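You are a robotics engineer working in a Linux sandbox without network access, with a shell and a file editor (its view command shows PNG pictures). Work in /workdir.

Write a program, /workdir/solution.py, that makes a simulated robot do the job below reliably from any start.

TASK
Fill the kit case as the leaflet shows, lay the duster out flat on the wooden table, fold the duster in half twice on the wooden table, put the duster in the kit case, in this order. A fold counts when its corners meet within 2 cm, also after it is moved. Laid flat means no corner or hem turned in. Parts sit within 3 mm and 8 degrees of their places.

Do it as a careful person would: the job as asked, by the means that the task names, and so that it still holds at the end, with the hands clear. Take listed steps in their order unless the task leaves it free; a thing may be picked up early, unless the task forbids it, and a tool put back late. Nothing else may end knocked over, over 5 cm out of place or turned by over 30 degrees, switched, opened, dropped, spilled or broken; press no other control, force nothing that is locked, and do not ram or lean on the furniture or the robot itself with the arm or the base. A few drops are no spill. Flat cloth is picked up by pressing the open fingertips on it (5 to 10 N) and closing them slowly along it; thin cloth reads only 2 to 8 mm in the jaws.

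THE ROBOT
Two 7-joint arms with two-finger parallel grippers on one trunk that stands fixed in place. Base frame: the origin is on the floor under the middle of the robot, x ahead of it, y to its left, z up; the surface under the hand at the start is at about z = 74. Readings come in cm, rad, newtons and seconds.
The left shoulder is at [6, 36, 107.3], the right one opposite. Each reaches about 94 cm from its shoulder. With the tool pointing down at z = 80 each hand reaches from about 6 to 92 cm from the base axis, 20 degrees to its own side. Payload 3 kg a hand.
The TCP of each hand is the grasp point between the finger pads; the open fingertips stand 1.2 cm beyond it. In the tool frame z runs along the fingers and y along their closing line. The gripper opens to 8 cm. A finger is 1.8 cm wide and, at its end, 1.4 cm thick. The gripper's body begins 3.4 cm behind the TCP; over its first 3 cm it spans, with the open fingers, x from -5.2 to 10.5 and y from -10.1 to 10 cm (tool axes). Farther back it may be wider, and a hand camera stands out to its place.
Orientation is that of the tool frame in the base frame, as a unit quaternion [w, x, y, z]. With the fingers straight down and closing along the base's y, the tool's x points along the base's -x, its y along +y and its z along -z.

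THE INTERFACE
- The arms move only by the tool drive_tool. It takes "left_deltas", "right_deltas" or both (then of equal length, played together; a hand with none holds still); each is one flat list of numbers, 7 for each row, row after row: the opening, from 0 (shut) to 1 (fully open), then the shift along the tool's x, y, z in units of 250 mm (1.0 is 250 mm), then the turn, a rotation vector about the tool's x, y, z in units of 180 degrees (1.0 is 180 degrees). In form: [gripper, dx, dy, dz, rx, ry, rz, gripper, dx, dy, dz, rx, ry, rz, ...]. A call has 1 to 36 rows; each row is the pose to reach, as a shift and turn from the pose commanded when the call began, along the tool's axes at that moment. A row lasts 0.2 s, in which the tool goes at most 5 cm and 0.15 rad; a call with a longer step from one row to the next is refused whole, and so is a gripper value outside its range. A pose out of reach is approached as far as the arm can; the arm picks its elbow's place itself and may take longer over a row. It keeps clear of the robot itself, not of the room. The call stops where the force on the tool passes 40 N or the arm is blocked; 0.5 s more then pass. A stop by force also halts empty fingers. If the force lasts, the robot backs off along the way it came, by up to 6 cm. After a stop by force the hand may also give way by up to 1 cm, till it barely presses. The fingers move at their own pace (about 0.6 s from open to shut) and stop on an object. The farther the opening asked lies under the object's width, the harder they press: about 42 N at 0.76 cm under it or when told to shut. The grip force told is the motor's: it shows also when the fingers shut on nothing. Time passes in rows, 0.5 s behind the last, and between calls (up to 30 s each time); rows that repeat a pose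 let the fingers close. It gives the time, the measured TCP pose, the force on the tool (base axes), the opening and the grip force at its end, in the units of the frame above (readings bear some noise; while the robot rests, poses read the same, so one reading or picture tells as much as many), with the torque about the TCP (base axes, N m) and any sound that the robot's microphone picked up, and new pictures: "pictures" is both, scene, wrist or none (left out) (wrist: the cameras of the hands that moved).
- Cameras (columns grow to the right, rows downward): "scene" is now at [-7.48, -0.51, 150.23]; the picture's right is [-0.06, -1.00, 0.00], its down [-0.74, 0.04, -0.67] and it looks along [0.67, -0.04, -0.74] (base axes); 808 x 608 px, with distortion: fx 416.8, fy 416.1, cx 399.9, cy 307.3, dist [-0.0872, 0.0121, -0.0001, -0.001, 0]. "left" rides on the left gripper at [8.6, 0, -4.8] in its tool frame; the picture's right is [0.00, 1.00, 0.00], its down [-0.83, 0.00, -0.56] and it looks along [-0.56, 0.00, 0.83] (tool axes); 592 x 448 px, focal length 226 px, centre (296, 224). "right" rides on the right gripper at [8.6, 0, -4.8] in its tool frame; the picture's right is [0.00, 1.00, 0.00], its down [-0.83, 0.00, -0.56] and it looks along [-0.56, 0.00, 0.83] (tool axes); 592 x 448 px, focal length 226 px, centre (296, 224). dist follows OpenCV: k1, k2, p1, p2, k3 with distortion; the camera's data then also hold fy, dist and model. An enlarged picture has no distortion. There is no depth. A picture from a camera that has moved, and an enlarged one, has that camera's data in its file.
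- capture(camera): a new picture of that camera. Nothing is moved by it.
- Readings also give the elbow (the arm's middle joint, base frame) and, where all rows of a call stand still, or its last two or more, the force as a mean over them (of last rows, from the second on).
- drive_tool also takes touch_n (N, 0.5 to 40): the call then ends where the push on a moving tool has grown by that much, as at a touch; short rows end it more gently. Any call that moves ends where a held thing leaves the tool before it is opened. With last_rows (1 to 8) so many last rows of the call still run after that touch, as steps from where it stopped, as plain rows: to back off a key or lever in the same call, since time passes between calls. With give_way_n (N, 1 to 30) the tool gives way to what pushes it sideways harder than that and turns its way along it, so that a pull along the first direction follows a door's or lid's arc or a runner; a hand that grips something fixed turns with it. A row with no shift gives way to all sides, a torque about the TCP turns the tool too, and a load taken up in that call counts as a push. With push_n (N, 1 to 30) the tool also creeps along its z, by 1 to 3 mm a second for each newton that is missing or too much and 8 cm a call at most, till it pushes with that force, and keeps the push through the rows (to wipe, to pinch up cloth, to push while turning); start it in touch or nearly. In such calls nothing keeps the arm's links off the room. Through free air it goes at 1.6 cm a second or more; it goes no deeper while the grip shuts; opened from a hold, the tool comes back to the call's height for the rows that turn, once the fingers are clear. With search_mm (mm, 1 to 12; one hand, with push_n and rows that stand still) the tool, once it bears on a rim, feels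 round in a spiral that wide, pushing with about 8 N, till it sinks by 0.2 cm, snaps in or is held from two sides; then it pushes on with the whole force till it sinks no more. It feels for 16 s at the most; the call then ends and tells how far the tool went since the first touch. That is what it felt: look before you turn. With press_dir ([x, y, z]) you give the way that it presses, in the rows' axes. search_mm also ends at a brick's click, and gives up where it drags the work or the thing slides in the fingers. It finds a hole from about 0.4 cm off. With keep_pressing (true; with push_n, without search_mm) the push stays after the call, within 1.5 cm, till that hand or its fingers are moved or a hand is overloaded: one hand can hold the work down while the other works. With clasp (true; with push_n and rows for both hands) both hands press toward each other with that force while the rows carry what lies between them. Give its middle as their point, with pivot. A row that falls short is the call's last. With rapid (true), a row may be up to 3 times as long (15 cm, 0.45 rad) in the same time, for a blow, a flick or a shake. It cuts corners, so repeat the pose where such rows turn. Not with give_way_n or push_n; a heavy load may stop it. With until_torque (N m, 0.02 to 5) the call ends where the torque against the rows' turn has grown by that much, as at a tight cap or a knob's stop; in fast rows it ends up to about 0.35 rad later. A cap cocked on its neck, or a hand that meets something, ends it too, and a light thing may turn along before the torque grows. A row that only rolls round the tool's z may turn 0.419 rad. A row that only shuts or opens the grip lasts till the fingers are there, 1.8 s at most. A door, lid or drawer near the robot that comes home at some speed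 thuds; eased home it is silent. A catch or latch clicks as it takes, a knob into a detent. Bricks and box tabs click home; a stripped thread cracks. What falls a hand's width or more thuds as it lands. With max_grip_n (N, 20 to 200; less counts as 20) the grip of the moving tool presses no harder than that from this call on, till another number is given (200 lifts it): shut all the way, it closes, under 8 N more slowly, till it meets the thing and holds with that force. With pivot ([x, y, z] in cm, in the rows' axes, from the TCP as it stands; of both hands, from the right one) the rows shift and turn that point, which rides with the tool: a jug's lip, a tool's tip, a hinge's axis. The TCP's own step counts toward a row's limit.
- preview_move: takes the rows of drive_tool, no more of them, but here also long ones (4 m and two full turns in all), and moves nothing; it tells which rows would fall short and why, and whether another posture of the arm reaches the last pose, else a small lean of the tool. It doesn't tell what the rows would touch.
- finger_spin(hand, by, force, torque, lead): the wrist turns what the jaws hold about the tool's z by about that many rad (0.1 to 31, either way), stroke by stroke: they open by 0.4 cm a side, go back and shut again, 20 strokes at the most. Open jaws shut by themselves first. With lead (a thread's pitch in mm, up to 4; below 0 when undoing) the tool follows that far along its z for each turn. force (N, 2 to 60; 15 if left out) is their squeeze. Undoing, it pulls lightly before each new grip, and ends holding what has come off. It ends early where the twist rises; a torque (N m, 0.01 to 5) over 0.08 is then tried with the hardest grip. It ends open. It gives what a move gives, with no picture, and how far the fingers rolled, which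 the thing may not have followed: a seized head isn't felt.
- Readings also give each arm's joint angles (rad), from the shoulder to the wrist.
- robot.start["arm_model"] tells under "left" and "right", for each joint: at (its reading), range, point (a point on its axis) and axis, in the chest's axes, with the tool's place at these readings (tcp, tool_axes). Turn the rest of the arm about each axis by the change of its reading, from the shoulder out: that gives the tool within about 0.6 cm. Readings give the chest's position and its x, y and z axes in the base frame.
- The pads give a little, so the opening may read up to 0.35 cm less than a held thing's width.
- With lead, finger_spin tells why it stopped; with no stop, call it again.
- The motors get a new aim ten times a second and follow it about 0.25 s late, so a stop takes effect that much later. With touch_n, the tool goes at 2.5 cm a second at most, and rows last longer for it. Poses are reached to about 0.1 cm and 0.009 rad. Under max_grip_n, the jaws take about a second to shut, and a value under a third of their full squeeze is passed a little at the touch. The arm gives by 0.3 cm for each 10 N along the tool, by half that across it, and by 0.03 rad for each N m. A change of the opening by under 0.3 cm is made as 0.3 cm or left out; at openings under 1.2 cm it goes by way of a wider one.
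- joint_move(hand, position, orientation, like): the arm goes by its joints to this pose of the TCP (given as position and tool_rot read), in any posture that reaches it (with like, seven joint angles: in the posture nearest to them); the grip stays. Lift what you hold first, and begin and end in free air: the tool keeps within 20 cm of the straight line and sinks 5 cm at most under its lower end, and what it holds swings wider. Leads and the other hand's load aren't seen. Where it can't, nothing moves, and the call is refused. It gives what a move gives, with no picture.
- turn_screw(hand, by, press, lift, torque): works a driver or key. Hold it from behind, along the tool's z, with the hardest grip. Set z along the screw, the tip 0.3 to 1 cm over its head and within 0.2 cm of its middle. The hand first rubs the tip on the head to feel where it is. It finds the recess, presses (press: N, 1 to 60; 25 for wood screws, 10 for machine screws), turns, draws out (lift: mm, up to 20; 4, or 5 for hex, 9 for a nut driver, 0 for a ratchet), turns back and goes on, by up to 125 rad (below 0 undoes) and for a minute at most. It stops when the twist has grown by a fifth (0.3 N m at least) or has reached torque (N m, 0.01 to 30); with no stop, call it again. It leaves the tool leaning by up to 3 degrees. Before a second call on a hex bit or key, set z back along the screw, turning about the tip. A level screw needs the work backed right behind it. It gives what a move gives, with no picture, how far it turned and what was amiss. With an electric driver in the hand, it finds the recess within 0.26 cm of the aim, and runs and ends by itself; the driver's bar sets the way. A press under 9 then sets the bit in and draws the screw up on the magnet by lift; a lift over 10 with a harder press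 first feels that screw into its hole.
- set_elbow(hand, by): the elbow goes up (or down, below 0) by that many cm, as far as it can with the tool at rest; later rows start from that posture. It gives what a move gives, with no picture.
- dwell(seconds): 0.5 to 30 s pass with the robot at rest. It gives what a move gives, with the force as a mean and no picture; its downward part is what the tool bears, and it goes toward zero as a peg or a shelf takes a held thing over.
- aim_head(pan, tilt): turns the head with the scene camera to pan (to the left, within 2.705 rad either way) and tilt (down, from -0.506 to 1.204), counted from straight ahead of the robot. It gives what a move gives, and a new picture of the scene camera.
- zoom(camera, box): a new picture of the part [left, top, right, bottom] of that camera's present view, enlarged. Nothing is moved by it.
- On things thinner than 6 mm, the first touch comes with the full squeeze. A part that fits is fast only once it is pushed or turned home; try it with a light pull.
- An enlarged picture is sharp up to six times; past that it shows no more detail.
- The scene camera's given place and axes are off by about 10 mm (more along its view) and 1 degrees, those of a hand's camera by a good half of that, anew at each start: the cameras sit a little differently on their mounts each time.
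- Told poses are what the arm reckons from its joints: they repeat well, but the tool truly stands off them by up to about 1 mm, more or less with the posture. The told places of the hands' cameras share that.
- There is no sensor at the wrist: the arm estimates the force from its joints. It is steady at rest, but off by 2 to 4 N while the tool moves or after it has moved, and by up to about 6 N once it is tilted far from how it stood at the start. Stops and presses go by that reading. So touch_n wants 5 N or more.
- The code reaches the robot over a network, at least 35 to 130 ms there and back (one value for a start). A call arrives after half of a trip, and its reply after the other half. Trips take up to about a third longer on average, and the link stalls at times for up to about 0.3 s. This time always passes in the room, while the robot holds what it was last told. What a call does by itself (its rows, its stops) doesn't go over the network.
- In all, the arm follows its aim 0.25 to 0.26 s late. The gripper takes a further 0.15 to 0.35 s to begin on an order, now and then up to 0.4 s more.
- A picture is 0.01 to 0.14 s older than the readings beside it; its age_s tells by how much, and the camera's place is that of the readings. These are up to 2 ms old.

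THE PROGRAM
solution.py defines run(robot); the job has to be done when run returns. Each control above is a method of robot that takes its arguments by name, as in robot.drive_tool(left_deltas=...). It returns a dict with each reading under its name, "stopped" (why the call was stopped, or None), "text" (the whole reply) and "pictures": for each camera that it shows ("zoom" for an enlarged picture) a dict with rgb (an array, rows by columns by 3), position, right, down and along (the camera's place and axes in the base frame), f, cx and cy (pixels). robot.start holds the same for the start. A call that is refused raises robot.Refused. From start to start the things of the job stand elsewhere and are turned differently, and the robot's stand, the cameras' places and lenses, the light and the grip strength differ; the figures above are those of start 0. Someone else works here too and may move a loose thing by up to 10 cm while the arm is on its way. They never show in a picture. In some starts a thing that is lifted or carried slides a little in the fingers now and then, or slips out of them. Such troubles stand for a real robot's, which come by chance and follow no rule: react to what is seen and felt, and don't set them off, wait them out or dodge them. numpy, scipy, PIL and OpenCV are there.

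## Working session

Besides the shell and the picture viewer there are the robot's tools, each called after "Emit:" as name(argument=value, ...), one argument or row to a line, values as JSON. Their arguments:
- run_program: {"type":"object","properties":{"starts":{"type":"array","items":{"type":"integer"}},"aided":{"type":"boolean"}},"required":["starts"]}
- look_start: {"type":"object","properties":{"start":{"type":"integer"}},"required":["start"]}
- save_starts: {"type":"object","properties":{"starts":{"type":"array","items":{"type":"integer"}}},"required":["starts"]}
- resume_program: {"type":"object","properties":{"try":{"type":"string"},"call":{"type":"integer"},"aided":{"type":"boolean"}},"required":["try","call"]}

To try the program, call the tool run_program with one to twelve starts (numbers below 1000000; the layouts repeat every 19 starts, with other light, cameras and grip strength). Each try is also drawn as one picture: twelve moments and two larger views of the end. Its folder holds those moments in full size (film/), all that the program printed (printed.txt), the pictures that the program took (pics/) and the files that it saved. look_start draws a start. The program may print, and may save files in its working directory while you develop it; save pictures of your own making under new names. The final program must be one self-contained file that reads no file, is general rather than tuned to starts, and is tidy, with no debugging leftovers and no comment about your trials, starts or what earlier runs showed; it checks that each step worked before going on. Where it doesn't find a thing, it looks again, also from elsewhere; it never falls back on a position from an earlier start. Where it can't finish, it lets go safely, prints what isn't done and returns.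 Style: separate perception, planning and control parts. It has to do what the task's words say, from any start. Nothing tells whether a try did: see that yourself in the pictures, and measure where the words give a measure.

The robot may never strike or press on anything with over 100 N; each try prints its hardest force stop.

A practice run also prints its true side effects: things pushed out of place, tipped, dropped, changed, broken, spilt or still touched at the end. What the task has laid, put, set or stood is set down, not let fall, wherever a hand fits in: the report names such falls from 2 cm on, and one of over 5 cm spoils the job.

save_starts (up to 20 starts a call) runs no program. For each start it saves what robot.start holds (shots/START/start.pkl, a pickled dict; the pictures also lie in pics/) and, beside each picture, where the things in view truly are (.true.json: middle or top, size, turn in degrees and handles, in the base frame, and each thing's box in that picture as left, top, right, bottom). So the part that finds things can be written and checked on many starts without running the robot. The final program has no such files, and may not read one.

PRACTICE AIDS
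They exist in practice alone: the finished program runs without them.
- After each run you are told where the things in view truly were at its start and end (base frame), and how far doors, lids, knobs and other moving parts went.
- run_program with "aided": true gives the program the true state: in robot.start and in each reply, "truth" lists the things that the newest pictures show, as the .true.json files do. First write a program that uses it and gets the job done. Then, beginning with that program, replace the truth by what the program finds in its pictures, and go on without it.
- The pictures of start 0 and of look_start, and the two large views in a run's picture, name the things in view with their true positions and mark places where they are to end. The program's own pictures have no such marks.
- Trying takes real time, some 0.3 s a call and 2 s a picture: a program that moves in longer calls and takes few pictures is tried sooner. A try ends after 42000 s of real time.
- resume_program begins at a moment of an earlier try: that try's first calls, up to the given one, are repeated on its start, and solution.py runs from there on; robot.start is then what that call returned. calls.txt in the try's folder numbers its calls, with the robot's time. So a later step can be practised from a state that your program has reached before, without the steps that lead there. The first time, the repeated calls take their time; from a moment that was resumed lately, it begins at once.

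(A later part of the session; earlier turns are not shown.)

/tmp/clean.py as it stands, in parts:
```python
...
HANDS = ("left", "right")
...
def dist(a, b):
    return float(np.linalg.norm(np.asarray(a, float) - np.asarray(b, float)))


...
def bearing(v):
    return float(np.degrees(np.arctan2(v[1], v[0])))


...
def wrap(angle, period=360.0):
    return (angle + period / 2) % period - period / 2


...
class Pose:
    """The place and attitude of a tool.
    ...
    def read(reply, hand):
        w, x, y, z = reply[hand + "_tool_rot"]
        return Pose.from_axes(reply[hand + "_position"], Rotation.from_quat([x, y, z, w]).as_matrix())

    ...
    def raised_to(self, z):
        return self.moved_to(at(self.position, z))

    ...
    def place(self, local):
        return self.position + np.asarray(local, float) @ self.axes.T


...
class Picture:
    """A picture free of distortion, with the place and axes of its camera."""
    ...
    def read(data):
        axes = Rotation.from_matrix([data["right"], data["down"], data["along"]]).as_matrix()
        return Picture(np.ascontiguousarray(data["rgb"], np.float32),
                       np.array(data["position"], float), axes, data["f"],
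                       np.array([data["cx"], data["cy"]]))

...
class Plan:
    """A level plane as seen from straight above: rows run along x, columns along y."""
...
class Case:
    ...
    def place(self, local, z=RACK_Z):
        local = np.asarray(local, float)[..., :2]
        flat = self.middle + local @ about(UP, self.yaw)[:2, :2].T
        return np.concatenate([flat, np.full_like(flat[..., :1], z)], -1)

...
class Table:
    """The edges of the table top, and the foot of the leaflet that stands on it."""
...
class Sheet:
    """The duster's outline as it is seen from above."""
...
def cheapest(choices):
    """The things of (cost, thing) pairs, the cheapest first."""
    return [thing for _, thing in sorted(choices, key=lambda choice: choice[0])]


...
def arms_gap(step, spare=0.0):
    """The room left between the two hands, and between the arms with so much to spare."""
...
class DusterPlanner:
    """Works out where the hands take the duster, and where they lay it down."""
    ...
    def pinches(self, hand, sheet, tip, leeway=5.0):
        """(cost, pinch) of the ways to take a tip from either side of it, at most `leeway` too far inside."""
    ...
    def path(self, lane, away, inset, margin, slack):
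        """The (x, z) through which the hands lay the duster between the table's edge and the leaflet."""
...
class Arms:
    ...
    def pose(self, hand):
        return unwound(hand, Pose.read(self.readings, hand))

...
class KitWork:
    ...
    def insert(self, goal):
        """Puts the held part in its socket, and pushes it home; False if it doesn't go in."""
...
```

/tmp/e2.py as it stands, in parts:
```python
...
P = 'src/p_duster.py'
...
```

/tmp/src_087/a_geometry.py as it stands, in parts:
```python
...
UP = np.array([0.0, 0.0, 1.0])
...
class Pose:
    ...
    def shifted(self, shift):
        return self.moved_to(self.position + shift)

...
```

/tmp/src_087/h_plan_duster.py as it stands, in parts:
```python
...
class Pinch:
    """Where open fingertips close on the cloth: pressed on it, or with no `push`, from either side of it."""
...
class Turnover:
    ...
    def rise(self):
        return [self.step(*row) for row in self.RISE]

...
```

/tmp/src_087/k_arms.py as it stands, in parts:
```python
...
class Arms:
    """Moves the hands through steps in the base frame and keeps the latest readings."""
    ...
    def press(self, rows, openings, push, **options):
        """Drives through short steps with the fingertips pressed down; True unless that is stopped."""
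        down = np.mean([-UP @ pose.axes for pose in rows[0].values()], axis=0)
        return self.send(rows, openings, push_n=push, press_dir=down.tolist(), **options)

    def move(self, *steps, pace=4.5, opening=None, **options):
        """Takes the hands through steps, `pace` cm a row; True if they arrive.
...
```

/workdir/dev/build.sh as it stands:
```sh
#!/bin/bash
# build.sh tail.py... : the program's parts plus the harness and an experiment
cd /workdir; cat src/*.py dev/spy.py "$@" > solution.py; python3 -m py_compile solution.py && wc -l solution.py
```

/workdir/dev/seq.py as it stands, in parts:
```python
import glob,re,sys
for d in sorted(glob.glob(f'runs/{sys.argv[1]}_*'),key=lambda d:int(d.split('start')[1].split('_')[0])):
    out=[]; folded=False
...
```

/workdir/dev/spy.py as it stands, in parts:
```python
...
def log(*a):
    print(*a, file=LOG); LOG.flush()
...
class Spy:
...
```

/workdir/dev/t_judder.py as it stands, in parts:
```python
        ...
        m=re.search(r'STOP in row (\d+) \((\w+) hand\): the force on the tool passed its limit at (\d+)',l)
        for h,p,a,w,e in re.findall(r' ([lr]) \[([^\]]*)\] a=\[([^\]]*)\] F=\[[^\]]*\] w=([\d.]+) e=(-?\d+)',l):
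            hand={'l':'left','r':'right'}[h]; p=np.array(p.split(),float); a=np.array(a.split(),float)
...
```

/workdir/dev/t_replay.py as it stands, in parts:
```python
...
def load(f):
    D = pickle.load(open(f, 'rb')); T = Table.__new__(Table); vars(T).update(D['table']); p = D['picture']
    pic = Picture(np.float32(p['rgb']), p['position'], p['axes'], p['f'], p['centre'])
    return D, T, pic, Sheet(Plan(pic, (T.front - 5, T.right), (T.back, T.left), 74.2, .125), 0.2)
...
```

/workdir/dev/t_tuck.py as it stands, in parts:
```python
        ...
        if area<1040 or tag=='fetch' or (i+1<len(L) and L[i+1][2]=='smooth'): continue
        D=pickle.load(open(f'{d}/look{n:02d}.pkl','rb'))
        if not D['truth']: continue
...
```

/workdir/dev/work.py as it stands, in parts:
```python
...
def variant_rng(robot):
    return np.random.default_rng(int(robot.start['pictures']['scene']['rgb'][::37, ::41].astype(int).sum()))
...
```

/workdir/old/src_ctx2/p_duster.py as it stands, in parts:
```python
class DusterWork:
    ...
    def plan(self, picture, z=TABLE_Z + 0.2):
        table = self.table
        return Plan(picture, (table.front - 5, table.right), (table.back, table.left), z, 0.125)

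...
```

```bash
cd /workdir; cat src/n_kit.py src/i_plan_kit.py
```

```text
class KitWork:
    """Stands the parts in their sockets, in the order of the leaflet's steps."""
    GRIP_FORCE = 25
    THERE, FOUND, SURE = 0.25, 0.4, 0.58     # matches that confirm a part, suggest one, and end the search

    def __init__(self, place):
        self.place, self.arms, self.eyes, self.table = place, place.arms, place.eyes, place.table
        self.loose, self.seated = {}, []
        self.failed = []             # poses of the hand that did no good
        self.grip = None             # the part in the hand and the hand's pose, when it was taken

    def planner(self, kind=None):
        """A planner for the table as it was last seen; the arm keeps clear of all but the part of this kind."""
        planner = KitPlanner(self.table, self.place.case, list(self.loose.values()), self.seated, self.failed)
        self.arms.obstacles = planner.obstacles(kind)
        return planner

    def empty_sockets(self):
        return [kind.name for kind in KINDS if kind not in self.seated]

    # ---- looking

    def find_parts(self, thorough):
        """Looks from one side after another till the case and the loose parts are found."""
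        guesses = {kind: [] for kind in KINDS if kind not in self.seated}
        pictures, sure, measured = [], set(), False
        for picture in self.place.case_views():
            measured = measured or self.place.remeasure_case(picture, self.empty_sockets())
            pictures.append(picture.above_fingers())
            for kind, lying in itertools.product(guesses, (False, True)):
                if kind not in sure:
                    part, match = find_part(pictures[-1], kind, self.table, self.place.case, lying)
                    guesses[kind] += [part] * (match > self.FOUND)
                    sure |= {kind} if match > self.SURE and not thorough else set()
            if measured and len(sure) == len(guesses):
                break
        if not measured:
            raise Unfinished("the kit case can't be found again")
        self.loose = {kind: likeliest(pictures, parts) for kind, parts in guesses.items() if parts}

    def look_closely(self, expected):
        """The part as an enlarged picture shows it near where it is expected, and its match."""
        return find_near(self.eyes.enlarge("right", self.eyes.look("right"), expected.corners(), 1.5), expected)

    def aim(self, plan):
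        """Takes the open hand above the part; returns the plan corrected by a close look, or None."""
        for _ in range(3):
            if not plan:
                break
            arrived = self.place.hop(climb(self.table, plan.grasp, EXIT)[-1], plan.opening)
            part, match = self.look_closely(plan.part) if arrived else (None, 0.0)
            if match < self.THERE:
                self.failed.append(plan.grasp)
                break
            self.loose[part.kind] = part
            planner = self.planner(part.kind)
            if planner.allows(plan.corrected(part)):
                return plan.corrected(part)
            plan = planner.transfer(part) if plan.in_socket else planner.best_transfer(
                part, planner.grasps(part), [plan.goal])[1]
        return None

    # ---- taking and letting go

    def follow(self, poses, **options):
        return self.arms.move(*({"right": pose} for pose in poses), **options)

    def held(self):
        """The part in the hand, where it should be now."""
        part, pose = self.grip
        return part.carried(pose, self.arms.pose("right"))

    def holds(self):
        return bool(self.grip) and self.arms.width("right") > 1.0 and "left the tool" not in (self.arms.stopped or "")

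    def withdraw(self, up=EXIT):
        return self.follow(climb(self.table, self.arms.pose("right"), up), pace=1.6)

    def still_holds(self):
        """Whether the part is in the hand; if it isn't, the hand is taken up out of the way."""
        held = self.holds()
        if not held:
            self.grip = None
            self.withdraw()
        return held

    def take(self, plan):
        """Comes down on the part, grips it and lifts it a little; True if the hand holds it."""
        arms, way = self.arms, climb(self.table, plan.grasp, EXIT)[::-1]
        if self.follow(way, pace=2.0):
            self.follow([plan.grasp], pace=0.5, touch_n=8)
        if dist(arms.pose("right").position, plan.grasp.position) < 1.0:
            arms.jaws(["right"], 0.0, max_grip_n=self.GRIP_FORCE)
            if abs(arms.width("right") - plan.width) < 0.5:
                self.grip = plan.part.gripped(arms.pose("right")), arms.pose("right")
                self.withdraw(3.1)
                return self.still_holds()
            arms.jaws(["right"], plan.opening)
        self.failed.append(plan.grasp)
        self.withdraw()
        return False

    def nudge(self, press, shift):
        """Presses the shut fingertips on a lying part, and draws it along."""
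        way = climb(self.table, press, EXIT)[::-1]
        self.failed.append(press)
        if self.place.hop(way[0], 0.0):
            if self.follow(way, pace=2.0):
                self.follow([press.shifted(UP * -1.0)], pace=0.4, touch_n=6)
            now = self.arms.pose("right")
            if dist(now.position, press.position) < 0.7:
                shares = np.r_[0, 0, np.linspace(0, 1, 5 + int(np.linalg.norm(shift) / 0.6)), 1]
                self.arms.press([{"right": now.shifted(shift * share)} for share in shares],
                                [{"right": 0.0}] * len(shares), 6)
            self.withdraw()

    def let_go(self):
        self.arms.jaws(["right"], min(self.arms.width("right") + 0.9, FULL_OPENING))
        self.grip = None
        self.withdraw()

    # ---- putting down

    def hover(self, goal):
        """Brings the held part above its goal, as low as it can; True if it is still in the hand there."""
        pose, part = self.arms.pose("right"), self.held()
        over = part.bring(pose, goal).shifted(UP * 7.1)
        way = next(filter(self.arms.can_follow, self.planner(part.kind).low_ways(part, pose, over)), None)
        if way:
            arrived = self.arms.move(*way, pace=3.0)
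        else:
            arrived = self.withdraw(max(TABLE_Z + EXIT - part.foot[2], 0.1)) and self.place.hop(over)
        return self.still_holds() and arrived

    def lower(self, goal, floor):
        """Lowers the held part toward its goal, from a little above `floor` on by touch."""
        put = self.held().bring(self.arms.pose("right"), goal)
        self.follow([put.shifted(UP * (floor + 2.2 - goal.foot[2]))], pace=1.5)
        self.follow([put.shifted(UP * -0.6)], pace=0.25, touch_n=6)

    def push(self, force, **options):
        self.arms.press([self.arms.poses(["right"])] * 6, [{"right": 0.0}] * 6, force, **options)

    def insert(self, goal):
        """Puts the held part in its socket, and pushes it home; False if it doesn't go in."""
        planner, empty = self.planner(goal.kind), self.empty_sockets()
        if not self.hover(goal):
            return False
        picture = self.eyes.enlarge("right", self.eyes.look("right"), self.place.case.rack_corners(), 0.8)
        case = refine_case(picture, self.place.case, empty)
        if not case or dist(case.middle, self.place.case.middle) > 0.8:
            return False
        self.place.case = case
        goal = self.planner(goal.kind).seat(goal.kind, bearing(goal.axes[:, 0]) - planner.case.yaw)
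        self.lower(goal, RACK_Z)
        if self.held().foot[2] > RACK_Z - 0.2:
            self.push(8, search_mm=4)
        for force in (12, 30):
            if SOCKET_Z + 0.12 < self.held().foot[2] < RACK_Z - 0.2:
                self.push(force)
        if self.held().foot[2] > RACK_Z - 0.7:
            self.withdraw()
            return False
        self.let_go()
        return self.press_home(goal)

    def press_home(self, part):
        """Feels for the top of a part in its socket, and presses on it if it stands proud; True if it is home."""
        arms = self.arms
        home = Pose(part.place([0, 0, part.kind.height + FINGERTIP]), arms.pose("right").yaw)
        over = home.shifted(UP * 3.2)
        if not (self.follow([over], pace=2.0, opening=0.0) or self.place.go({"right": over})):
            return False
        self.follow([home.shifted(UP * -0.5)], pace=0.25, touch_n=6)
        for force in (15, 30):
            if 0.2 < arms.pose("right").position[2] - home.position[2] < 2.0:
                self.push(force)
        proud = arms.pose("right").position[2] - home.position[2]
        self.withdraw()
        return abs(proud) < 0.3

    def set_down(self, goal):
        """Stands the held part on the table."""
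        if self.hover(goal):
            self.lower(goal, TABLE_Z)
            self.let_go()

    def set_aside(self):
        """Stands the held part on a spare spot."""
        planner = self.planner(self.held().kind)
        plan = planner.best_transfer(self.held(), [(0.0, self.arms.pose("right"))], planner.spare_goals(self.held()))[1]
        if plan:
            self.set_down(plan.goal)

    # ---- the whole

    def fit(self, kind):
        """Gets one part into its socket."""
        for attempt in range(24):
            self.planner()
            self.find_parts(thorough=attempt > 0)
            part, planner = self.loose.get(kind), self.planner()
            plan = part and planner.transfer(part)
            stroke = part and not plan and part.tilt > 45 and planner.nudge(part)
            if stroke:
                self.nudge(*stroke)
                continue
            plan = part and self.aim(plan or planner.make_way_for(part))
            if not (plan and self.take(plan)):
                continue
            if not plan.in_socket:
                self.set_down(plan.goal)
            elif self.insert(plan.goal):
                self.seated.append(kind)
                del self.loose[kind]
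                return
            if self.holds():
                self.set_aside()
            if self.holds():
                break
        raise Unfinished(f"the {kind.name} is not in its socket")

    def run(self):
        self.place.make_room_for("right")
        for kind in KINDS:
            self.fit(kind)


EXIT = 9.5                           # how far a part is lifted, to clear the others


def part_solid(part):
    if part.kind.round and part.tilt < 10:
        return Post(part.foot, part.kind.half[0], part.foot[2] + part.kind.height)
    return Solid.box(part.middle, [*part.kind.half, part.kind.height / 2], part.axes)


def part_points(part):
    """Points all over a part."""
    kind = part.kind
    points = box_points([*-kind.half, 0], [*kind.half, kind.height])
    if kind.round:
        points[:, :2] *= kind.half[0] / np.maximum(np.hypot(*points[:, :2].T), kind.half[0])[:, None]
    return part.place(points)


def climb(table, pose, up):
    """Poses that lead up from a pose, and away from the wall as far as the window sill needs."""
    poses = []
    for height in np.linspace(0, up, max(int(np.ceil(up / 3.2)), 1) + 1)[1:]:
        _, y, z = pose.shifted(UP * height).place(HAND_BODY).T
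        nearest = y[z > SILL_HEIGHTS[0] - 1].min(initial=np.inf)
        poses.append(pose.shifted([0, max(table.right + SILL_DEPTH + 1 - nearest, 0), height]))
    return poses


class Transfer:
    """A plan to take a part with the hand at `grasp`, and to bring it to `goal`."""
    MARGIN = 1.8                     # how much wider than the part the fingers come down on it

    def __init__(self, part, grasp, goal=None):
        self.part, self.grasp, self.goal = part, grasp, goal
        self.in_socket = goal is not None and goal.tilt < 45 and goal.foot[2] > TRAY_Z + 0.5
        self.width = part.width(grasp.axes[:, 1])
        off_centre = abs(grasp.axes[:, 1] @ np.cross(part.axes[:, 2], np.cross(grasp.position - part.foot,
                                                                               part.axes[:, 2])))
        self.opening = min(self.width + self.MARGIN + 2 * off_centre, FULL_OPENING)

    def corrected(self, part):
        """The same plan for the part where it really is."""
        return Transfer(part, self.part.bring(self.grasp, part), self.goal)


class KitPlanner:
    """Works out how the right hand takes a part and brings it to its socket."""
    PITCHES = (0, -8, -15, -22, -30, -38, 10, 20, 32, 44)
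    ROOMY = 1.6                      # more clearance than this is of no further use

    def __init__(self, table, case, loose, seated, failed):
        self.table, self.case, self.loose, self.failed = table, case, loose, failed
        self.parts = loose + [self.seat(kind) for kind in seated]

    def seat(self, kind, turn=0.0):
        """The part as it stands in its socket."""
        return Part(kind, self.case.socket(kind.name, SOCKET_Z), about(UP, self.case.yaw + turn))

    def seats(self, kind):
        return [self.seat(kind, turn) for turn in range(0, 360, 30 if kind.round else 180)]

    def obstacles(self, kind=None):
        return fixtures(self.table) + case_solids(self.case) + [
            part_solid(part) for part in self.parts if part.kind is not kind]

    def cost(self, obstacles, pose, opening):
        """How awkward it is to come down to a pose; infinite if the hand doesn't fit."""
        if not (reaches("right", pose) and reaches("right", pose.shifted(UP * EXIT))):
            return np.inf
        room = min(clearance(obstacles, pose, opening), self.ROOMY)
        for higher in climb(self.table, pose, EXIT) if room > 0.25 else ():
            _, aside, up = higher.position - pose.position
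            room = min(room, clearance(obstacles, higher, opening), 0.9 + up / 4 - aside)
        tried = sum(dist(pose.position, other.position) < 1.5 and dist(pose.axes, other.axes) < 0.6
                    for other in self.failed)
        return np.inf if room < 0.25 else 3 * (self.ROOMY - room) ** 2 + strain("right", pose) + 4 * tried

    def allows(self, plan):
        return self.cost(self.obstacles(plan.part.kind), plan.grasp, plan.opening) < np.inf

    def grasp_choices(self, part):
        """For each way of holding a standing part, (cost, pose) of the grasps that give it."""
        kind, yaw = part.kind, bearing(part.axes[:, 0])
        rolls = (0,) if 46 < dist(part.foot[:2], SHOULDER["right"][:2]) < 74 else (0, -9, 9)
        for pitch, height in itertools.product(self.PITCHES, kind.grips):
            site, cost = part.place([0, 0, height]), abs(pitch) / 25 + (height - kind.grips[0]) / 3
            lean = np.radians(pitch)
            if (kind.height - height) * np.cos(lean) + 0.8 * abs(np.sin(lean)) > 3.05:
                continue
            elif kind.round:
                yield [(cost + abs(roll) / 4, Pose(site, turn, pitch, roll))
                       for turn in range(0, 360, 15) for roll in rolls]
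            else:
                for (more, skew), flip in itertools.product(((0, 90), (0.5, 0), (2, 72), (2, 108)), (0, 180)):
                    yield [(cost + more, Pose(site, yaw + skew + flip, pitch))]

    def lying_choices(self, part):
        """The same for a part that lies. A hand that leans toward its top can stand it up."""
        kind, yaw = part.kind, bearing(part.axes[:, 2])
        heights = (kind.height - 1.2, kind.height - 2.4, kind.height / 2)
        aside = np.cross(UP, part.axes[:, 2]) * (FULL_OPENING - Transfer.MARGIN - 2 * kind.half[0]) / 2
        variants = [(0, 0, 0)]
        if kind.round:
            variants += [(-18, 0, 0), (18, 0, 0), *itertools.product([0], (-1, 1), (0, -12, 12))]
        for pitch, height, flip in itertools.product((0, -20, 20, 32, 44), heights, (0, 180)):
            site = part.place([0, 0, height]) + UP * (1.4 if part.width(UP) > 5 else 0)
            poses = [(abs(skew) / 9 + abs(shift) + abs(roll) / 6,
                      Pose(site + aside * shift, yaw + flip + skew, pitch, roll)) for skew, shift, roll in variants]
            if clearance([part_solid(part)], poses[0][1], 2 * FULL_OPENING) > 0.1:
                yield [(cost + abs(pitch) / 50, max(pose, resting(pose, 5.0, self.case.floor(site) + 0.2),
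                                                    key=lambda pose: pose.position[2])) for cost, pose in poses]

    def grasps(self, part):
        """(cost, pose) of the best grasp for each way in which the hand can hold the part."""
        obstacles = self.obstacles(part.kind)
        best = (min(((cost + self.cost(obstacles, pose, Transfer(part, pose).opening), pose)
                     for cost, pose in choices), key=lambda choice: choice[0])
                for choices in (self.lying_choices if part.tilt > 45 else self.grasp_choices)(part))
        return [(cost, pose) for cost, pose in best if cost < np.inf]

    def spare_goals(self, part, lying=False):
        """The part at each free spot beside the case, in the attitudes in which it may be left there."""
        kind = part.kind
        spots = [self.case.place([x, CASE_HALF[1] + y], TABLE_Z) for x, y in ((0, 9), (-7, 9), (0, 15), (-7, 17))]
        spots = [spot for spot in spots
                 if all(dist(spot[:2], other.middle[:2]) > 7 for other in self.loose if other.kind is not kind)]
        if lying:
            turned = [part.turned(about(UP, yaw - bearing(part.axes[:, 2])), part.middle) for yaw in (0, 30)]
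            return [goal.shifted(spot + UP * (part.middle[2] - self.case.floor(part.middle)) - goal.middle)
                    for goal in turned for spot in spots[2:]]
        return [goal.shifted(spot - goal.foot) for goal in self.seats(kind) for spot in spots]

    def best_transfer(self, part, grasps, goals):
        """(cost, plan) of the least awkward transfer to one of the goals."""
        obstacles, best = self.obstacles(part.kind), (np.inf, None)
        for (cost, grasp), goal in itertools.product(sorted(grasps, key=lambda choice: choice[0]), goals):
            if part.gripped(grasp).axes[:, 2] @ -grasp.axes[:, 2] < 0.3 and goal.tilt < 45:
                continue             # the hand would have to lie level
            plan, put = Transfer(part, grasp, goal), part.gripped(grasp).bring(grasp, goal)
            cost += abs(wrist_turn("right", put) - wrist_turn("right", grasp)) / 400
            if cost < best[0]:
                best = min(best, (cost + self.cost(obstacles, put, plan.width + 0.8), plan), key=lambda pair: pair[0])
        return best

    def transfer(self, part):
        """The plan that brings the part to its socket, or else to a spot where it is easier to take."""
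        grasps = self.grasps(part)
        cost, plan = self.best_transfer(part, grasps, self.seats(part.kind) if part.tilt < 45 else [])
        other_cost, other = self.best_transfer(part, grasps, self.spare_goals(part) if cost > 5 else [])
        if other_cost + 3 < cost:
            return other
        return plan or self.best_transfer(part, grasps, self.spare_goals(part, True) if part.tilt > 45 else [])[1]

    def low_ways(self, part, start, end):
        """Lists of steps from one pose to another on which the held part stays low, the lowest first."""
        obstacles = self.obstacles(part.kind)

        def is_clear(pose):
            points = part_points(part.carried(start, pose))
            return (points[:, 2].min() > TABLE_Z + 1.5 and min(other.distance(points) for other in obstacles) > 1.0
                    and reaches("right", pose) and wrist_bend("right", pose) > 15
                    and clearance(obstacles, pose, 3.0) > 0.5)

        for up in (0, 3.1, 6.3):
            way = [{"right": pose} for pose in (*climb(self.table, start, up), end)]
            if all(is_clear(step["right"]) for step in interpolated({"right": start}, way, 1.5, 8.0)[1:]):
                yield way

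    def can_slide(self, part, shift):
        """Whether a lying part meets nothing and stays on its floor when it is shifted."""
        obstacles, points = self.obstacles(part.kind), part_points(part)
        start, *later = (min(obstacle.distance(points + shift * share) for obstacle in obstacles)
                         for share in np.linspace(0, 1, 6))
        return (min(later) > min(start, 0.3) - 0.15 and self.table.holds(points + shift, 0.5).all()
                and self.case.floor(part.middle + shift) == self.case.floor(part.middle))

    def stroke(self, part, site, shift):
        """The pose from which shut fingertips best press on a site of the part and slide by `shift`, or None."""
        obstacles = self.obstacles(part.kind)
        poses = [Pose(site, yaw, pitch) for yaw in range(0, 360, 15) for pitch in (0, -12, -22, -30, 15, 30)]
        poses = [pose.shifted(site - pose.place([-0.9 * np.sign(pose.angles[1]), 0, FINGERTIP])) for pose in poses]
        cost, pose = min(((abs(pose.angles[1]) / 15 + self.cost(obstacles, pose, 0.0)
                           + self.cost(obstacles, pose.shifted(shift), 0.0), pose) for pose in poses),
                         key=lambda choice: choice[0])
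        return pose if cost < np.inf else None

    def nudge(self, part):
        """(pose, shift) of a stroke that draws a lying part toward the nearest spot where it can be taken, or None.

        Across its axis a round part rolls: half as far as the fingertips go, and only a little at a time.
        """
        kind, axis, aside = part.kind, part.axes[:, 2], np.cross(UP, part.axes[:, 2])
        for along, across in cheapest((np.hypot(along, across * (2.5 if kind.round else 1)), (along, across))
                                      for along in (0, -4, 4, -7, 7, -11, 11, -15, 15)
                                      for across in (0, -2, 2, -4, 4, -7, 7))[1:]:
            shift = axis * along + aside * across
            if self.can_slide(part, shift) and self.transfer(part.shifted(shift)):
                site = part.place([0, 0, 3.0]) + UP * part.width(UP) / 2
                if kind.round and across:
                    site, shift = site - aside * np.sign(across) * 0.4, (shift + aside * across) * 1.2 / abs(across)
                pose = self.stroke(part, site, shift)
                if pose:
                    return pose, shift
        return None

    def make_way_for(self, part):
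        """The plan that takes the nearest neighbour of a part that is hemmed in to a spare spot, or None."""
        neighbours = cheapest((dist(other.middle, part.middle), other) for other in self.loose if other is not part)
        return next(filter(None, (self.best_transfer(other, self.grasps(other), self.spare_goals(other))[1]
                                  for other in neighbours if dist(other.middle, part.middle) < 16)), None)
```

```bash
cd /workdir; grep -A12 "^LIFTED tin" runs/087_start311/log.txt | cut -c1-260; echo; for s in 304 305 308 312; do echo "== $s"; grep -E "^(TAKE|INSERT|ASIDE|PLAN |CLOSE|NUDGE|LIFTED|HELD|DOWN)" runs/087_start$s/log.txt | grep -v fold1 | cut -c1-130 | grep -B3 -A4 "False"; done
```

```text
LIFTED tin 3.72 ([-0.09, 0.13, -0.04], 0, 0)
   #100 t=141.7 r18  r [ 80.76 -46.69  84.51] a=[ -8 -15   0] F=[ 1  1 -2] w=0.0 e=-1 STOP in row 9 (right hand): the held thing left the tool; the commanded pose is now the measured one
   #101 t=143.5 r6  r [ 80.73 -46.7   94.05] a=[ -8 -15   0] F=[2 2 0] w=0.0 e=-1 
INSERT False tin [ 76.11 -34.1 ] ([97.0, -45.1, 75.9], 175.0, 90)
   #103 t=146.8 r13  r [ 70.96 -39.74 108.98] a=[-90   5   0] F=[ 1  0 -2] w=8.0 e=1 
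CASE True [ 64.87 -33.8 ] 0.1 ([65.0, -33.9, 76.0], 0.0)
   #107 t=153.8 r13  r [ 61.93 -44.85 109.03] a=[0 5 0] F=[ 1  0 -1] w=8.0 e=0 
   #110 t=159.0 r9  r [ 77.81 -39.54 108.98] a=[-60   5   0] F=[ 0  1 -1] w=8.0 e=1 
   #113 t=165.1 r9  r [ 61.89 -17.84 108.91] a=[0 5 0] F=[ 1 -1  0] w=8.0 e=-1 
   #116 t=170.8 r13  r [ 52.81 -33.71 109.08] a=[-90   5   0] F=[1 3 0] w=8.0 e=0 
PARTS 5 views t 170.8 call 117 {'tin': ([96.7, -47.7], 90, ([-0.15, 0.21, -0.05], 90, 0)), 'brush': ([65.4, -50.1], 0, ([-0.1, 0.01, 0.0], 0, 0)), 'cartridge': ([68.3, -58.8], 0, ([-0.06, 0.06, 0.0], 0, -1.9))}
PLAN None
   #119 t=178.8 r5  r [ 70.83 -39.88 108.98] a=[-90   5   0] F=[0 1 0] w=8.0 e=0 

== 304
INSERT True brush [ 66.08 -38.57] ([65.6, -39.0, 79.2], 63.0, 0)
PLAN ('cartridge', [83.6, -44.5, 79.7], [100.0, 0.0, 0.0], [71.0, 0.0, 0.0], np.True_)
CLOSE cartridge 0.98 moved [0.02 0.02 0.  ] err ([-0.1, -0.01, 0.0], 0, 1.3)
TAKE False cartridge 0.0 6.04
PLAN ('cartridge', [82.5, -44.6, 79.7], [118.0, -8.0, 0.0], [89.0, -8.0, 0.0], np.True_)
CLOSE cartridge 0.97 moved [-0.1  -0.13  0.  ] err ([-0.15, 0.01, 0.0], 0, -0.5)
TAKE True cartridge 5.81 5.8
LIFTED cartridge 5.81 ([-0.01, -0.0, 0.03], 0, 0.6)
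== 305
INSERT True tube [ 66.2  -39.92] ([66.1, -39.9, 79.7], 49.0, 0)
PLAN ('tin', [44.9, -66.8, 79.0], [255.0, -8.0, 0.0], [75.0, -8.0, 0.0], np.True_)
CLOSE tin 0.82 moved [-0.04  0.13  0.  ] err ([-0.1, 0.04, 0.0], 0, 0)
TAKE False tin 5.52 3.7
PLAN ('tin', [39.8, -65.3, 79.0], [255.0, -15.0, 0.0], [75.0, -15.0, 0.0], np.True_)
CLOSE tin 0.81 moved [-0.05  0.19  0.  ] err ([-0.1, 0.02, 0.0], 0, 0)
TAKE True tin 3.74 3.7
LIFTED tin 3.74 ([0.01, 0.01, -0.03], 0, 0)
== 308
INSERT True tube [ 61.25 -34.77] ([61.3, -34.9, 79.7], -96.0, 0)
PLAN ('tin', [38.9, -61.4, 79.0], [255.0, -22.0, 0.0], [75.0, -22.0, 0.0], np.True_)
CLOSE tin 0.8 moved [-0.08  0.15  0.  ] err ([-0.0, 0.14, 0.0], 0, 0)
TAKE False tin 5.44 3.7
PLAN ('tin', [46.8, -62.9, 79.0], [300.0, -30.0, 0.0], [0.0, -30.0, 0.0], np.False_)
CLOSE tin 0.82 moved [-0.01  0.03  0.  ] err ([-0.01, 0.05, 0.0], 0, 0)
TAKE True tin 3.76 3.7
LIFTED tin 3.76 ([0.01, 0.07, 0.0], 0, 0)
HELD tin 3.76 ([-0.06, -0.02, 0.0], 1, 0)
--
HELD brush 1.76 ([0.0, 0.19, 0.05], 0, 0)
DOWN brush [ 0.04 -0.02  0.03] [0.5 2.3 0. ]
INSERT True brush [ 61.23 -43.35] ([61.2, -43.5, 79.2], -60.0, 0)
PLAN ('cartridge', [74.7, -60.1, 78.6], [265.0, -8.0, 0.0], [-180.0, -8.0, 0.0], np.False_)
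CLOSE cartridge 0.89 moved [-0.08 -0.11  0.  ] err ([0.13, 0.04, 0.0], 0, 0.2)
TAKE True cartridge 1.7 1.7
LIFTED cartridge 1.7 ([0.07, -0.0, 0.03], 0, 0.0)
HELD cartridge 1.7 ([-0.17, 0.05, -0.01], 0, 0.3)
== 312
CLOSE bottle 0.91 moved [ 0.1  -0.06  0.  ] err ([0.05, -0.15, 0.0], 0, 0)
TAKE True bottle 3.1 3.1
LIFTED bottle 3.1 ([0.09, -0.16, 0.0], 0, 0)
INSERT False bottle [ 61.29 -20.86] ([61.4, -45.3, 78.3], 57.0, 0)
PLAN ('bottle', [61.4, -45.4, 79.8], [105.0, 0.0, 0.0], [105.0, 0.0, 0.0], np.True_)
CLOSE bottle 0.79 moved [-0.01  0.08  0.  ] err ([0.0, -0.03, 0.0], 0, 0)
TAKE True bottle 3.07 3.1
LIFTED bottle 3.07 ([0.01, -0.03, -0.06], 0, 0)
--
CLOSE tin 0.81 moved [0.01 0.14 0.  ] err ([-0.0, -0.03, 0.0], 0, 0)
TAKE True tin 3.8 3.7
LIFTED tin 3.8 ([0.01, -0.05, -0.06], 0, 0)
INSERT False tin [ 61.26 -29.35] ([71.3, -33.4, 76.8], -166.0, 0)
PLAN ('tin', [71.3, -33.4, 79.0], [45.0, -8.0, 0.0], [75.0, -8.0, 0.0], np.True_)
CLOSE tin 0.83 moved [-0.03 -0.    0.  ] err ([-0.02, -0.0, 0.0], 0, 0)
TAKE True tin 3.8 3.7
LIFTED tin 3.8 ([-0.02, -0.07, -0.03], 0, 0)
--
HELD brush 1.75 ([0.06, -0.04, 0.03], 0, 0)
DOWN brush [0.01 0.04 0.01] [ 0.1 -0.7 -0.1]
INSERT True brush [ 61.21 -33.5 ] ([61.1, -33.4, 79.2], 27.0, 0)
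PLAN ('cartridge', [37.8, -46.7, 78.6], [83.0, 32.0, 0.0], [180.0, 32.0, 0.0], np.False_)
CLOSE cartridge 0.8 moved [-0.03 -0.03  0.  ] err ([0.0, -0.07, 0.0], 0, -0.1)
TAKE True cartridge 1.72 1.7
LIFTED cartridge 1.72 ([0.03, -0.09, -0.0], 1, -0.2)
PLAN ('cartridge', [42.1, -24.2, 76.0], [53.0, 20.0, 0.0], [30.0, 20.0, 0.0], False)
CLOSE cartridge 0.97 moved [-0.09  0.19  0.  ] err ([0.07, 0.01, 0.05], 90, -0.3)
TAKE True cartridge 5.74 5.8
LIFTED cartridge 5.74 ([0.14, 0.09, -0.09], 90, -0.4)
HELD cartridge 5.74 ([0.07, -0.0, -0.02], 90, 0.2)
DOWN cartridge [0.1  0.06 0.02] [ 0.7 -0.9  1.3]
PLAN ('cartridge', [52.2, -2.1, 75.6], [209.0, -20.0, 0.0], [90.0, 70.0, -0.0], np.False_)
CLOSE cartridge 0.85 moved [-0.37 -0.17  0.  ] err ([0.08, 0.06, 0.05], 90, 0.1)
TAKE True cartridge 5.74 5.8
LIFTED cartridge 5.74 ([0.04, -0.01, -0.09], 90, 0.0)
HELD cartridge 5.74 ([-0.03, -0.03, 0.13], 0, -0.1)
```

```bash
cd /workdir; for r in 085 086 087; do python3 dev/seq.py $r | grep -oE "G[0-9]+\{[0-9.]+\}( g[0-9.-]+)? G[0-9]+\{[0-9.]+\}( G[0-9]+\{[0-9.]+\})* sc[0-9.]+ T[0-9]+\{[0-9.]+\}( g[0-9.-]+)? [A-Z]+" ; done | awk '{print}' | sed -E 's/ G[0-9]+\{[0-9.]+\}( G[0-9]+\{[0-9.]+\})* sc/ sc/' | sort -t'{' -k3 | head -70; sed -n '/^class Stack/,$p' src/e_sheet.py; grep -n "def is_quarter" -A14 src/e_sheet.py
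```

```text
G281{0.9} g1.61 sc0.43 T274{0.8} g1.42 TRUE
G285{1.2} g1.0 sc0.43 T271{1.1} g1.37 TRUE
G287{0.9} g0.89 sc0.42 T273{1.1} g1.37 TRUE
G283{1.0} sc0.46 T275{1.2} TRUE
G285{1.1} sc0.44 T272{1.3} FALSE
G281{1.5} g0.0 sc0.42 T274{1.3} g1.32 TRUE
G280{1.0} g0.66 sc0.44 T279{1.3} g1.59 TRUE
G283{0.9} sc0.42 T273{1.4} FALSE
G284{1.1} sc0.43 T274{1.4} TRUE
G284{1.2} sc0.43 T273{1.4} TRUE
G285{1.3} sc0.42 T278{1.4} TRUE
G282{1.3} g1.27 sc0.42 T275{1.4} g1.68 TRUE
G284{1.9} g1.71 sc0.42 T278{1.4} g1.95 TRUE
G288{1.1} sc0.43 T273{1.5} TRUE
G287{1.3} g0.72 sc0.44 T277{1.5} g2.19 FALSE
G283{1.5} sc0.43 T275{1.6} FALSE
G284{1.2} sc0.43 T271{1.6} TRUE
G287{1.4} g1.57 sc0.42 T272{1.6} g1.88 TRUE
G281{1.1} g1.4 sc0.44 T273{1.6} g2.1 FALSE
G283{1.4} sc0.46 T275{1.7} FALSE
G284{1.5} sc0.39 T277{1.7} FALSE
G288{1.6} sc0.42 T276{1.7} FALSE
G282{1.5} sc0.46 T276{1.7} TRUE
G286{2.0} sc0.43 T270{1.7} TRUE
G280{1.1} g1.21 sc0.42 T275{1.7} g2.16 FALSE
G285{1.8} g1.25 sc0.41 T276{1.8} g1.64 TRUE
G278{1.4} g1.32 sc0.41 T274{1.8} g2.28 FALSE
G277{1.9} sc0.42 T280{1.9} FALSE
G281{1.5} g1.3 sc0.47 T272{1.9} g2.0 TRUE
G281{1.7} g1.77 sc0.47 T272{1.9} g2.28 FALSE
G284{1.3} sc0.43 T270{2.0} TRUE
G284{1.7} sc0.43 T272{2.1} TRUE
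G283{2.5} sc0.41 T272{2.3} TRUE
G277{1.6} g1.51 sc0.43 T286{2.3} g2.92 FALSE
G282{1.4} sc0.41 T291{2.7} FALSE
G283{1.8} g1.59 sc0.41 T277{2.8} g3.16 FALSE
G280{2.2} g1.55 sc0.41 T273{3.0} g3.23 FALSE
G279{1.6} g1.22 sc0.43 T293{3.1} FALSE
class Stack:
    """The corners of the folded duster's layers in a slanting view, measured outward and aside from `corner`."""
    CELL = 0.06

    def __init__(self, picture, corner, outward):
        spans = np.arange(-6.5, 4, self.CELL), np.arange(-4.5, 4.5, self.CELL)
        self.places = np.stack(np.meshgrid(*spans, indexing="ij"), -1)
        rgb = picture.sample(picture.project(corner + self.places @ [at(outward, 0), at(perp(outward), 0)]))
        soft = cv2.GaussianBlur(rgb, (0, 0), 1)
        blue = (blueness(soft) > 0.3) | (soft[..., 2] - soft[..., 0] > 40)
        self.cloth = ndimage.binary_fill_holes(largest_patch(ndimage.binary_opening(blue, iterations=2)))
        self.shade = np.log(brightness(rgb) + 10)
        self.found = self.cloth.mean() > 0.1
        self.outermost = max(self.places[self.cloth], key=lambda place: place[0], default=None)

    def hem_ends(self, side):
        """For each place, how clearly a layer's hem runs back from it to one side."""
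        slopes = np.stack([ndimage.gaussian_filter(self.shade, 1.0, order=order) for order in ((1, 0), (0, 1))], -1)
        lines = []
        for way in (heading(180 - side * angle) for angle in range(24, 80, 5)):
            step = np.float32(slopes @ perp(way) * side)
            step = np.clip(step - cv2.GaussianBlur(step, (0, 0), 4), -0.03, 0.03)
            lines.append(np.mean([ndimage.shift(step, -way * cells, order=1) for cells in range(2, 25, 2)], axis=0))
        return np.max(lines, axis=0)

    def spread(self):
        """How far the tips of the layers lie from the outermost, as seen from outside."""
        near = ndimage.binary_dilation(self.cloth, iterations=2) & np.all(np.abs(self.places) < [4.5, 2.8], axis=-1)
        wedge = cv2.GaussianBlur(np.minimum(self.hem_ends(-1), self.hem_ends(1)) * near, (0, 0), 1.5)
        tips = self.places[(wedge == ndimage.maximum_filter(wedge, 9)) & (wedge > 0.019)]
        return max((dist(tip, self.outermost) for tip in tips), default=0.0)
142:    def is_quarter(self, leeway=0.0):
143-        """Whether the outline is that of the duster neatly folded twice, within so much leeway."""
144-        return self.measures([16.1 - leeway] * 4 + [274 - 9 * leeway], np.add([17.3, 17.3, 17.6, 17.3, 292], leeway / 2))
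145-
146-
147-class Stack:
148-    """The corners of the folded duster's layers in a slanting view, measured outward and aside from `corner`."""
149-    CELL = 0.06
150-
151-    def __init__(self, picture, corner, outward):
152-        spans = np.arange(-6.5, 4, self.CELL), np.arange(-4.5, 4.5, self.CELL)
153-        self.places = np.stack(np.meshgrid(*spans, indexing="ij"), -1)
154-        rgb = picture.sample(picture.project(corner + self.places @ [at(outward, 0), at(perp(outward), 0)]))
155-        soft = cv2.GaussianBlur(rgb, (0, 0), 1)
156-        blue = (blueness(soft) > 0.3) | (soft[..., 2] - soft[..., 0] > 40)
```

```bash
cd /workdir; for s in 304 306 313 316 321; do awk '/^LAY/{l=$0; buf=""} {buf=buf"\n"$0} /^LOOK/{ if (l ~ /takes 2/ && buf ~ /SEEK (left|right) [01] \[[^]]*\] None/ && buf !~ /SEEK (left|right) [01] \[[^]]*\] \(/) print FILENAME, buf; l=""}' runs/087_start$s/log.txt | grep -E "^(runs|LAY|SEEK|PINCH|NOPINCH|   PREVIEW|CARRY)" | cut -c1-200; done; grep -h "^SEEK" runs/087_*/log.txt | awk '{print $3, ($NF=="None")}' | sort | uniq -c
```

```text
runs/087_start304/log.txt 
LAY away turn 99 takes 2 slack 0 peel False {'left': [-135.0, -0.0, -0.0], 'right': [135.0, -0.0, 0.0]}
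PINCH away 0.0 {'right': 0.31} g [0.61, 0.27] [(7.5, 0.0, [-123, 24, 0], 31, 0.613)]
SEEK left 1 [40.8 14.7] None
runs/087_start306/log.txt 
LAY away turn -97 takes 2 slack 2 peel False {'left': [45.0, 0.0, 0.0], 'right': [135.0, -0.0, 0.0]}
PINCH away 0.0 {'left': 0.24} g [0.35, 0.33] [(7.5, 0.0, [317, -12, 0], 25, 0.471)]
SEEK right 1 [33.9 -8.2] None
SEEK right 1 [33.9 -8.2] None
SEEK right 1 [33.9 -8.2] None
runs/087_start313/log.txt 
LAY away turn 87 takes 2 slack 0 peel False {'left': [-135.0, -0.0, -0.0], 'right': [135.0, -0.0, 0.0]}
PINCH away 0.0 {'right': 0.31} g [0.48, 0.31] [(7.5, 7.0, [-134, 24, 0], 29, 0.59)]
SEEK left 1 [43.8 19.5] None
runs/087_start313/log.txt 
LAY away turn 81 takes 2 slack 0 peel False {'left': [-135.0, -0.0, -0.0], 'right': [135.0, -0.0, 0.0]}
PINCH away 0.0 {'right': 0.58} g [0.29, 0.65] [(7.5, 7.0, [-143, 24, 0], 28, 0.571)]
SEEK left 1 [45.4 20.7] None
runs/087_start316/log.txt 
LAY away turn -91 takes 2 slack 4 peel False {'left': [45.0, 0.0, 0.0], 'right': [135.0, -0.0, 0.0]}
PINCH away 0.0 {'left': 0.32} g [0.4, 0.38] [(7.5, 0.0, [328, -12, 0], 32, 0.579)]
SEEK right 1 [ 35.4 -14.4] None
runs/087_start321/log.txt 
LAY away turn -112 takes 2 slack 0 peel False {'left': [-135.0, -0.0, -0.0], 'right': [135.0, -0.0, 0.0]}
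PINCH away 0.0 {'left': 0.29} g [0.29, 0.29] [(7.5, 0.0, [124, 0, 0], 44, 0.787)]
SEEK right 1 [41.6 -5.5] None
     45 1 0
     19 1 1
```

```bash
cd /workdir; cat > dev/t_seek.py <<'E'
import sys,glob,re,pickle; sys.path.insert(0,'/tmp')
from clean import *
ims=[]
for d in sorted(glob.glob(f'runs/{sys.argv[1]}_*')):
    L=open(d+'/log.txt').read().split('\n'); n=0; last={}
    for i,l in enumerate(L):
        if l.startswith('LOOK'): n=int(l.split()[1])
        for h,p,a in re.findall(r' ([lr]) \[([^\]]*)\] a=\[([^\]]*)\]',l): last[{'l':'left','r':'right'}[h]]=Pose(np.array(p.split(),float),*np.array(a.split(),float))
        if l.startswith('SEEK') and l.endswith('None') and not any(x.startswith('SEEK') for x in L[i+1:i+6]):
            hand=l.split()[1]; other=HANDS[1-HANDS.index(hand)]
            S=pickle.load(open(f'{d}/seek{n:02d}.pkl','rb')); D=pickle.load(open(f'{d}/look{n:02d}.pkl','rb'))
            t=Table.__new__(Table); t.__dict__.update(D['table']); P=DusterPlanner(t,Case(*D['case']))
            pic=Picture.__new__(Picture); pic.__dict__.update(S['picture']); pic.rgb=pic.rgb.astype(np.float32)
            site=S['expected'][:2]; plan=Plan(pic,(t.front-5,t.right),(t.back,t.left),74.2,.125); plan.seen&=np.linalg.norm(plan.places-site,axis=-1)<18
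            sheet=Sheet(plan,np.full(plan.seen.shape,.2)); tips=cheapest((dist(tip.place,site)+tip.angle/10,tip) for tip in sheet.tips if dist(tip.place,site)<13)
            print(d[5:],n,hand,'front',round(t.front),'site',site.round(1),'yaw',round(last[hand].yaw),'other',last[other].position.round(),last[other].angles.round(),[(x.place.round(1).tolist(),round(x.angle),round(bearing(x.inward))) for x in tips[:2]])
            for c,p in P.pinches(hand,sheet,tips[0],2.5) if tips else []: print('     ',round(c,1),p.pose.position.round(1),p.pose.angles.round(),'dyaw',round(wrap(p.pose.yaw-last[hand].yaw)),'gap',[round(arms_gap({hand:q,other:last[other]}),1) for q in (p.pose.raised_to(84),p.pose)])
            ims.append(cv2.resize(S['picture']['rgb'][...,::-1],(444,336)))
while len(ims)%3: ims.append(ims[0]*0)
cv2.imwrite('v/a.png',np.vstack([np.hstack(ims[k:k+3]) for k in range(0,len(ims),3)]))
E
python3 dev/t_seek.py 087 | cut -c1-220
```

```text
087_start304 24 left front 35 site [40.8 14.7] yaw -20 other [51. -8. 81.] [162.  24.   0.] [([43.2, 15.2], 75, -77)]
      1.0 [43.9 12.3 75.5] [-77.  12.   0.] dyaw -57 gap [0.4, -0.9]
      2.9 [44.3 12.5 75.5] [-92.  12.   0.] dyaw -72 gap [0.1, -0.7]
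      2.9 [43.4 12.2 75.5] [-62.  12.   0.] dyaw -42 gap [0.9, -0.9]
087_start306 31 right front 30 site [33.9 -8.2] yaw 36 other [43. 15. 81.] [ 31. -11.   2.] [([31.7, -10.2], 58, 60)]
      7.0 [34.9 -4.6 75.6] [60. 24.  0.] dyaw 24 gap [-5.3, -4.2]
      11.3 [34.4 -5.4 75.6] [240.  24.   0.] dyaw -156 gap [4.7, 5.3]
      8.0 [34.4 -4.6 75.5] [45. 12.  0.] dyaw 9 gap [0.1, 0.5]
      9.4 [34.4 -4.6 75.5] [225. -12.   0.] dyaw -171 gap [0.1, 0.5]
      7.9 [35.1 -5.  75.5] [75. 12.  0.] dyaw 39 gap [-0.6, -0.0]
087_start313 15 left front 40 site [43.8 19.5] yaw -31 other [49. -5. 81.] [152.  24.   0.] [([42.8, 19.8], 46, -58), ([43.9, 7.9], 109, 40)]
      1.0 [44.8 16.6 75.5] [-58.  12.   0.] dyaw -27 gap [1.6, -0.4]
      2.9 [45.1 16.8 75.5] [-73.  12.   0.] dyaw -42 gap [1.3, -0.4]
      2.9 [44.5 16.5 75.5] [-43.  12.   0.] dyaw -12 gap [1.1, 0.1]
      5.0 [44.5 16.5 75.5] [137. -12.   0.] dyaw 168 gap [0.5, 0.1]
087_start313 29 left front 40 site [45.4 20.7] yaw -48 other [48. -4. 81.] [142.  24.   0.] [([43.5, 18.3], 68, -36)]
      1.1 [46.2 16.3 75.5] [-36.  12.   0.] dyaw 12 gap [-1.6, -0.9]
      2.9 [46.2 16.3 75.5] [144. -12.   0.] dyaw -168 gap [-1.5, -0.9]
      2.9 [46.5 16.7 75.5] [-51.  12.   0.] dyaw -3 gap [-0.2, -1.1]
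      3.0 [45.9 15.9 75.5] [-21.  12.   0.] dyaw 27 gap [-1.5, -0.6]
      4.2 [45.9 15.9 75.5] [159. -12.   0.] dyaw -153 gap [-1.5, -0.6]
087_start316 19 right front 30 site [ 35.4 -14.4] yaw 45 other [42. 10. 81.] [ 43. -12.   0.] [([36.6, -13.9], 77, 72)]
      1.0 [ 37.5 -11.1  75.5] [72. 12.  0.] dyaw 27 gap [-0.3, 0.1]
      2.9 [ 37.1 -11.   75.5] [57. 12.  0.] dyaw 12 gap [0.2, 0.5]
      7.8 [37.4 -9.8 75.5] [237. -12.   0.] dyaw -168 gap [-0.9, -0.6]
      2.9 [ 37.9 -11.3  75.5] [87. 12.  0.] dyaw 42 gap [-0.4, -0.0]
087_start319 29 right front 25 site [28.4 -3.8] yaw 25 other [47. 12. 81.] [11.  0.  0.] [([29.3, -4.4], 71, 71), ([28.9, 8.7], 57, -67)]
      1.0 [30.4 -1.4 75.5] [71. 12.  0.] dyaw 46 gap [2.7, 2.0]
      3.4 [30.4 -1.4 75.5] [251. -12.   0.] dyaw -134 gap [0.6, 2.0]
      3.0 [29.9 -1.2 75.5] [56. 12.  0.] dyaw 31 gap [2.8, 2.0]
      4.6 [29.9 -1.2 75.5] [236. -12.   0.] dyaw -149 gap [0.4, 2.0]
      2.9 [30.8 -1.5 75.5] [86. 12.  0.] dyaw 61 gap [2.9, 2.2]
087_start321 22 right front 25 site [41.6 -5.5] yaw 24 other [54. 11. 82.] [-161.    0.    0.] [([43.2, 1.6], 81, -22), ([42.9, 2.7], 79, 33)]
      0.9 [45.5  0.7 75.4] [-22.   0.   0.] dyaw -46 gap [-3.9, -0.2]
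      0.3 [45.5  0.7 75.4] [158.   0.   0.] dyaw 134 gap [-3.9, -0.2]
      3.2 [45.7  1.2 75.4] [-37.   0.   0.] dyaw -61 gap [-3.8, -0.3]
      2.0 [45.7  1.2 75.4] [143.   0.   0.] dyaw 119 gap [-3.7, -0.3]
      2.5 [45.3  0.2 75.4] [-7.  0.  0.] dyaw -31 gap [-1.9, 0.1]
      2.3 [45.3  0.2 75.4] [173.   0.   0.] dyaw 149 gap [-2.0, -0.0]
```

```bash
cd /workdir; cat > dev/c40.py <<'E'
def run(robot):
    robot = Spy(robot); arms = Arms(robot); rng = variant_rng(robot)
    arms.move({'left': Pose((34, 42, 112)), 'right': Pose((36, -12, 95))})
    V = [('base', 0, 8, 0, 6), ('open1.5', 0, 8, 1.5, 6), ('open4', 0, 8, 4.0, 6), ('pitch0', 0, 0, 0, 6), ('push3', 0, 8, 0, 3), ('yaw127', 127, 0, 0, 6), ('radial', 37, 8, 0, 6), ('out', 37, -6, 0, 6)]
    try:
        for k in list(rng.permutation(8)) * 3:
            name, yaw, pitch, opening, push = V[k]
            p = Pinch(np.array([33.0, -14.0]) + rng.uniform(-1, 1, 2), yaw, pitch, opening).pose
            arms.move({'right': p.raised_to(82)}, opening=opening); arms.move({'right': p.shifted(UP * 2.9)}, pace=3.0); arms.move({'right': p.shifted(UP * 0.45)}, pace=1.3)
            now = arms.pose('right'); shares = np.r_[np.zeros(6), np.linspace(0, 1, 6), 1]
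            arms.press([{'right': now.shifted(np.array([-1.2, -1.2, 0]) * s)} for s in shares], [{'right': opening}] * len(shares), push)
            log('VAR', name, (arms.stopped or 'ok')[:90]); arms.rise(['right'], 81, pace=2.0)
    except Exception: log(traceback.format_exc())
E
dev/build.sh dev/work.py dev/c40.py
```

```text
3005 solution.py
```

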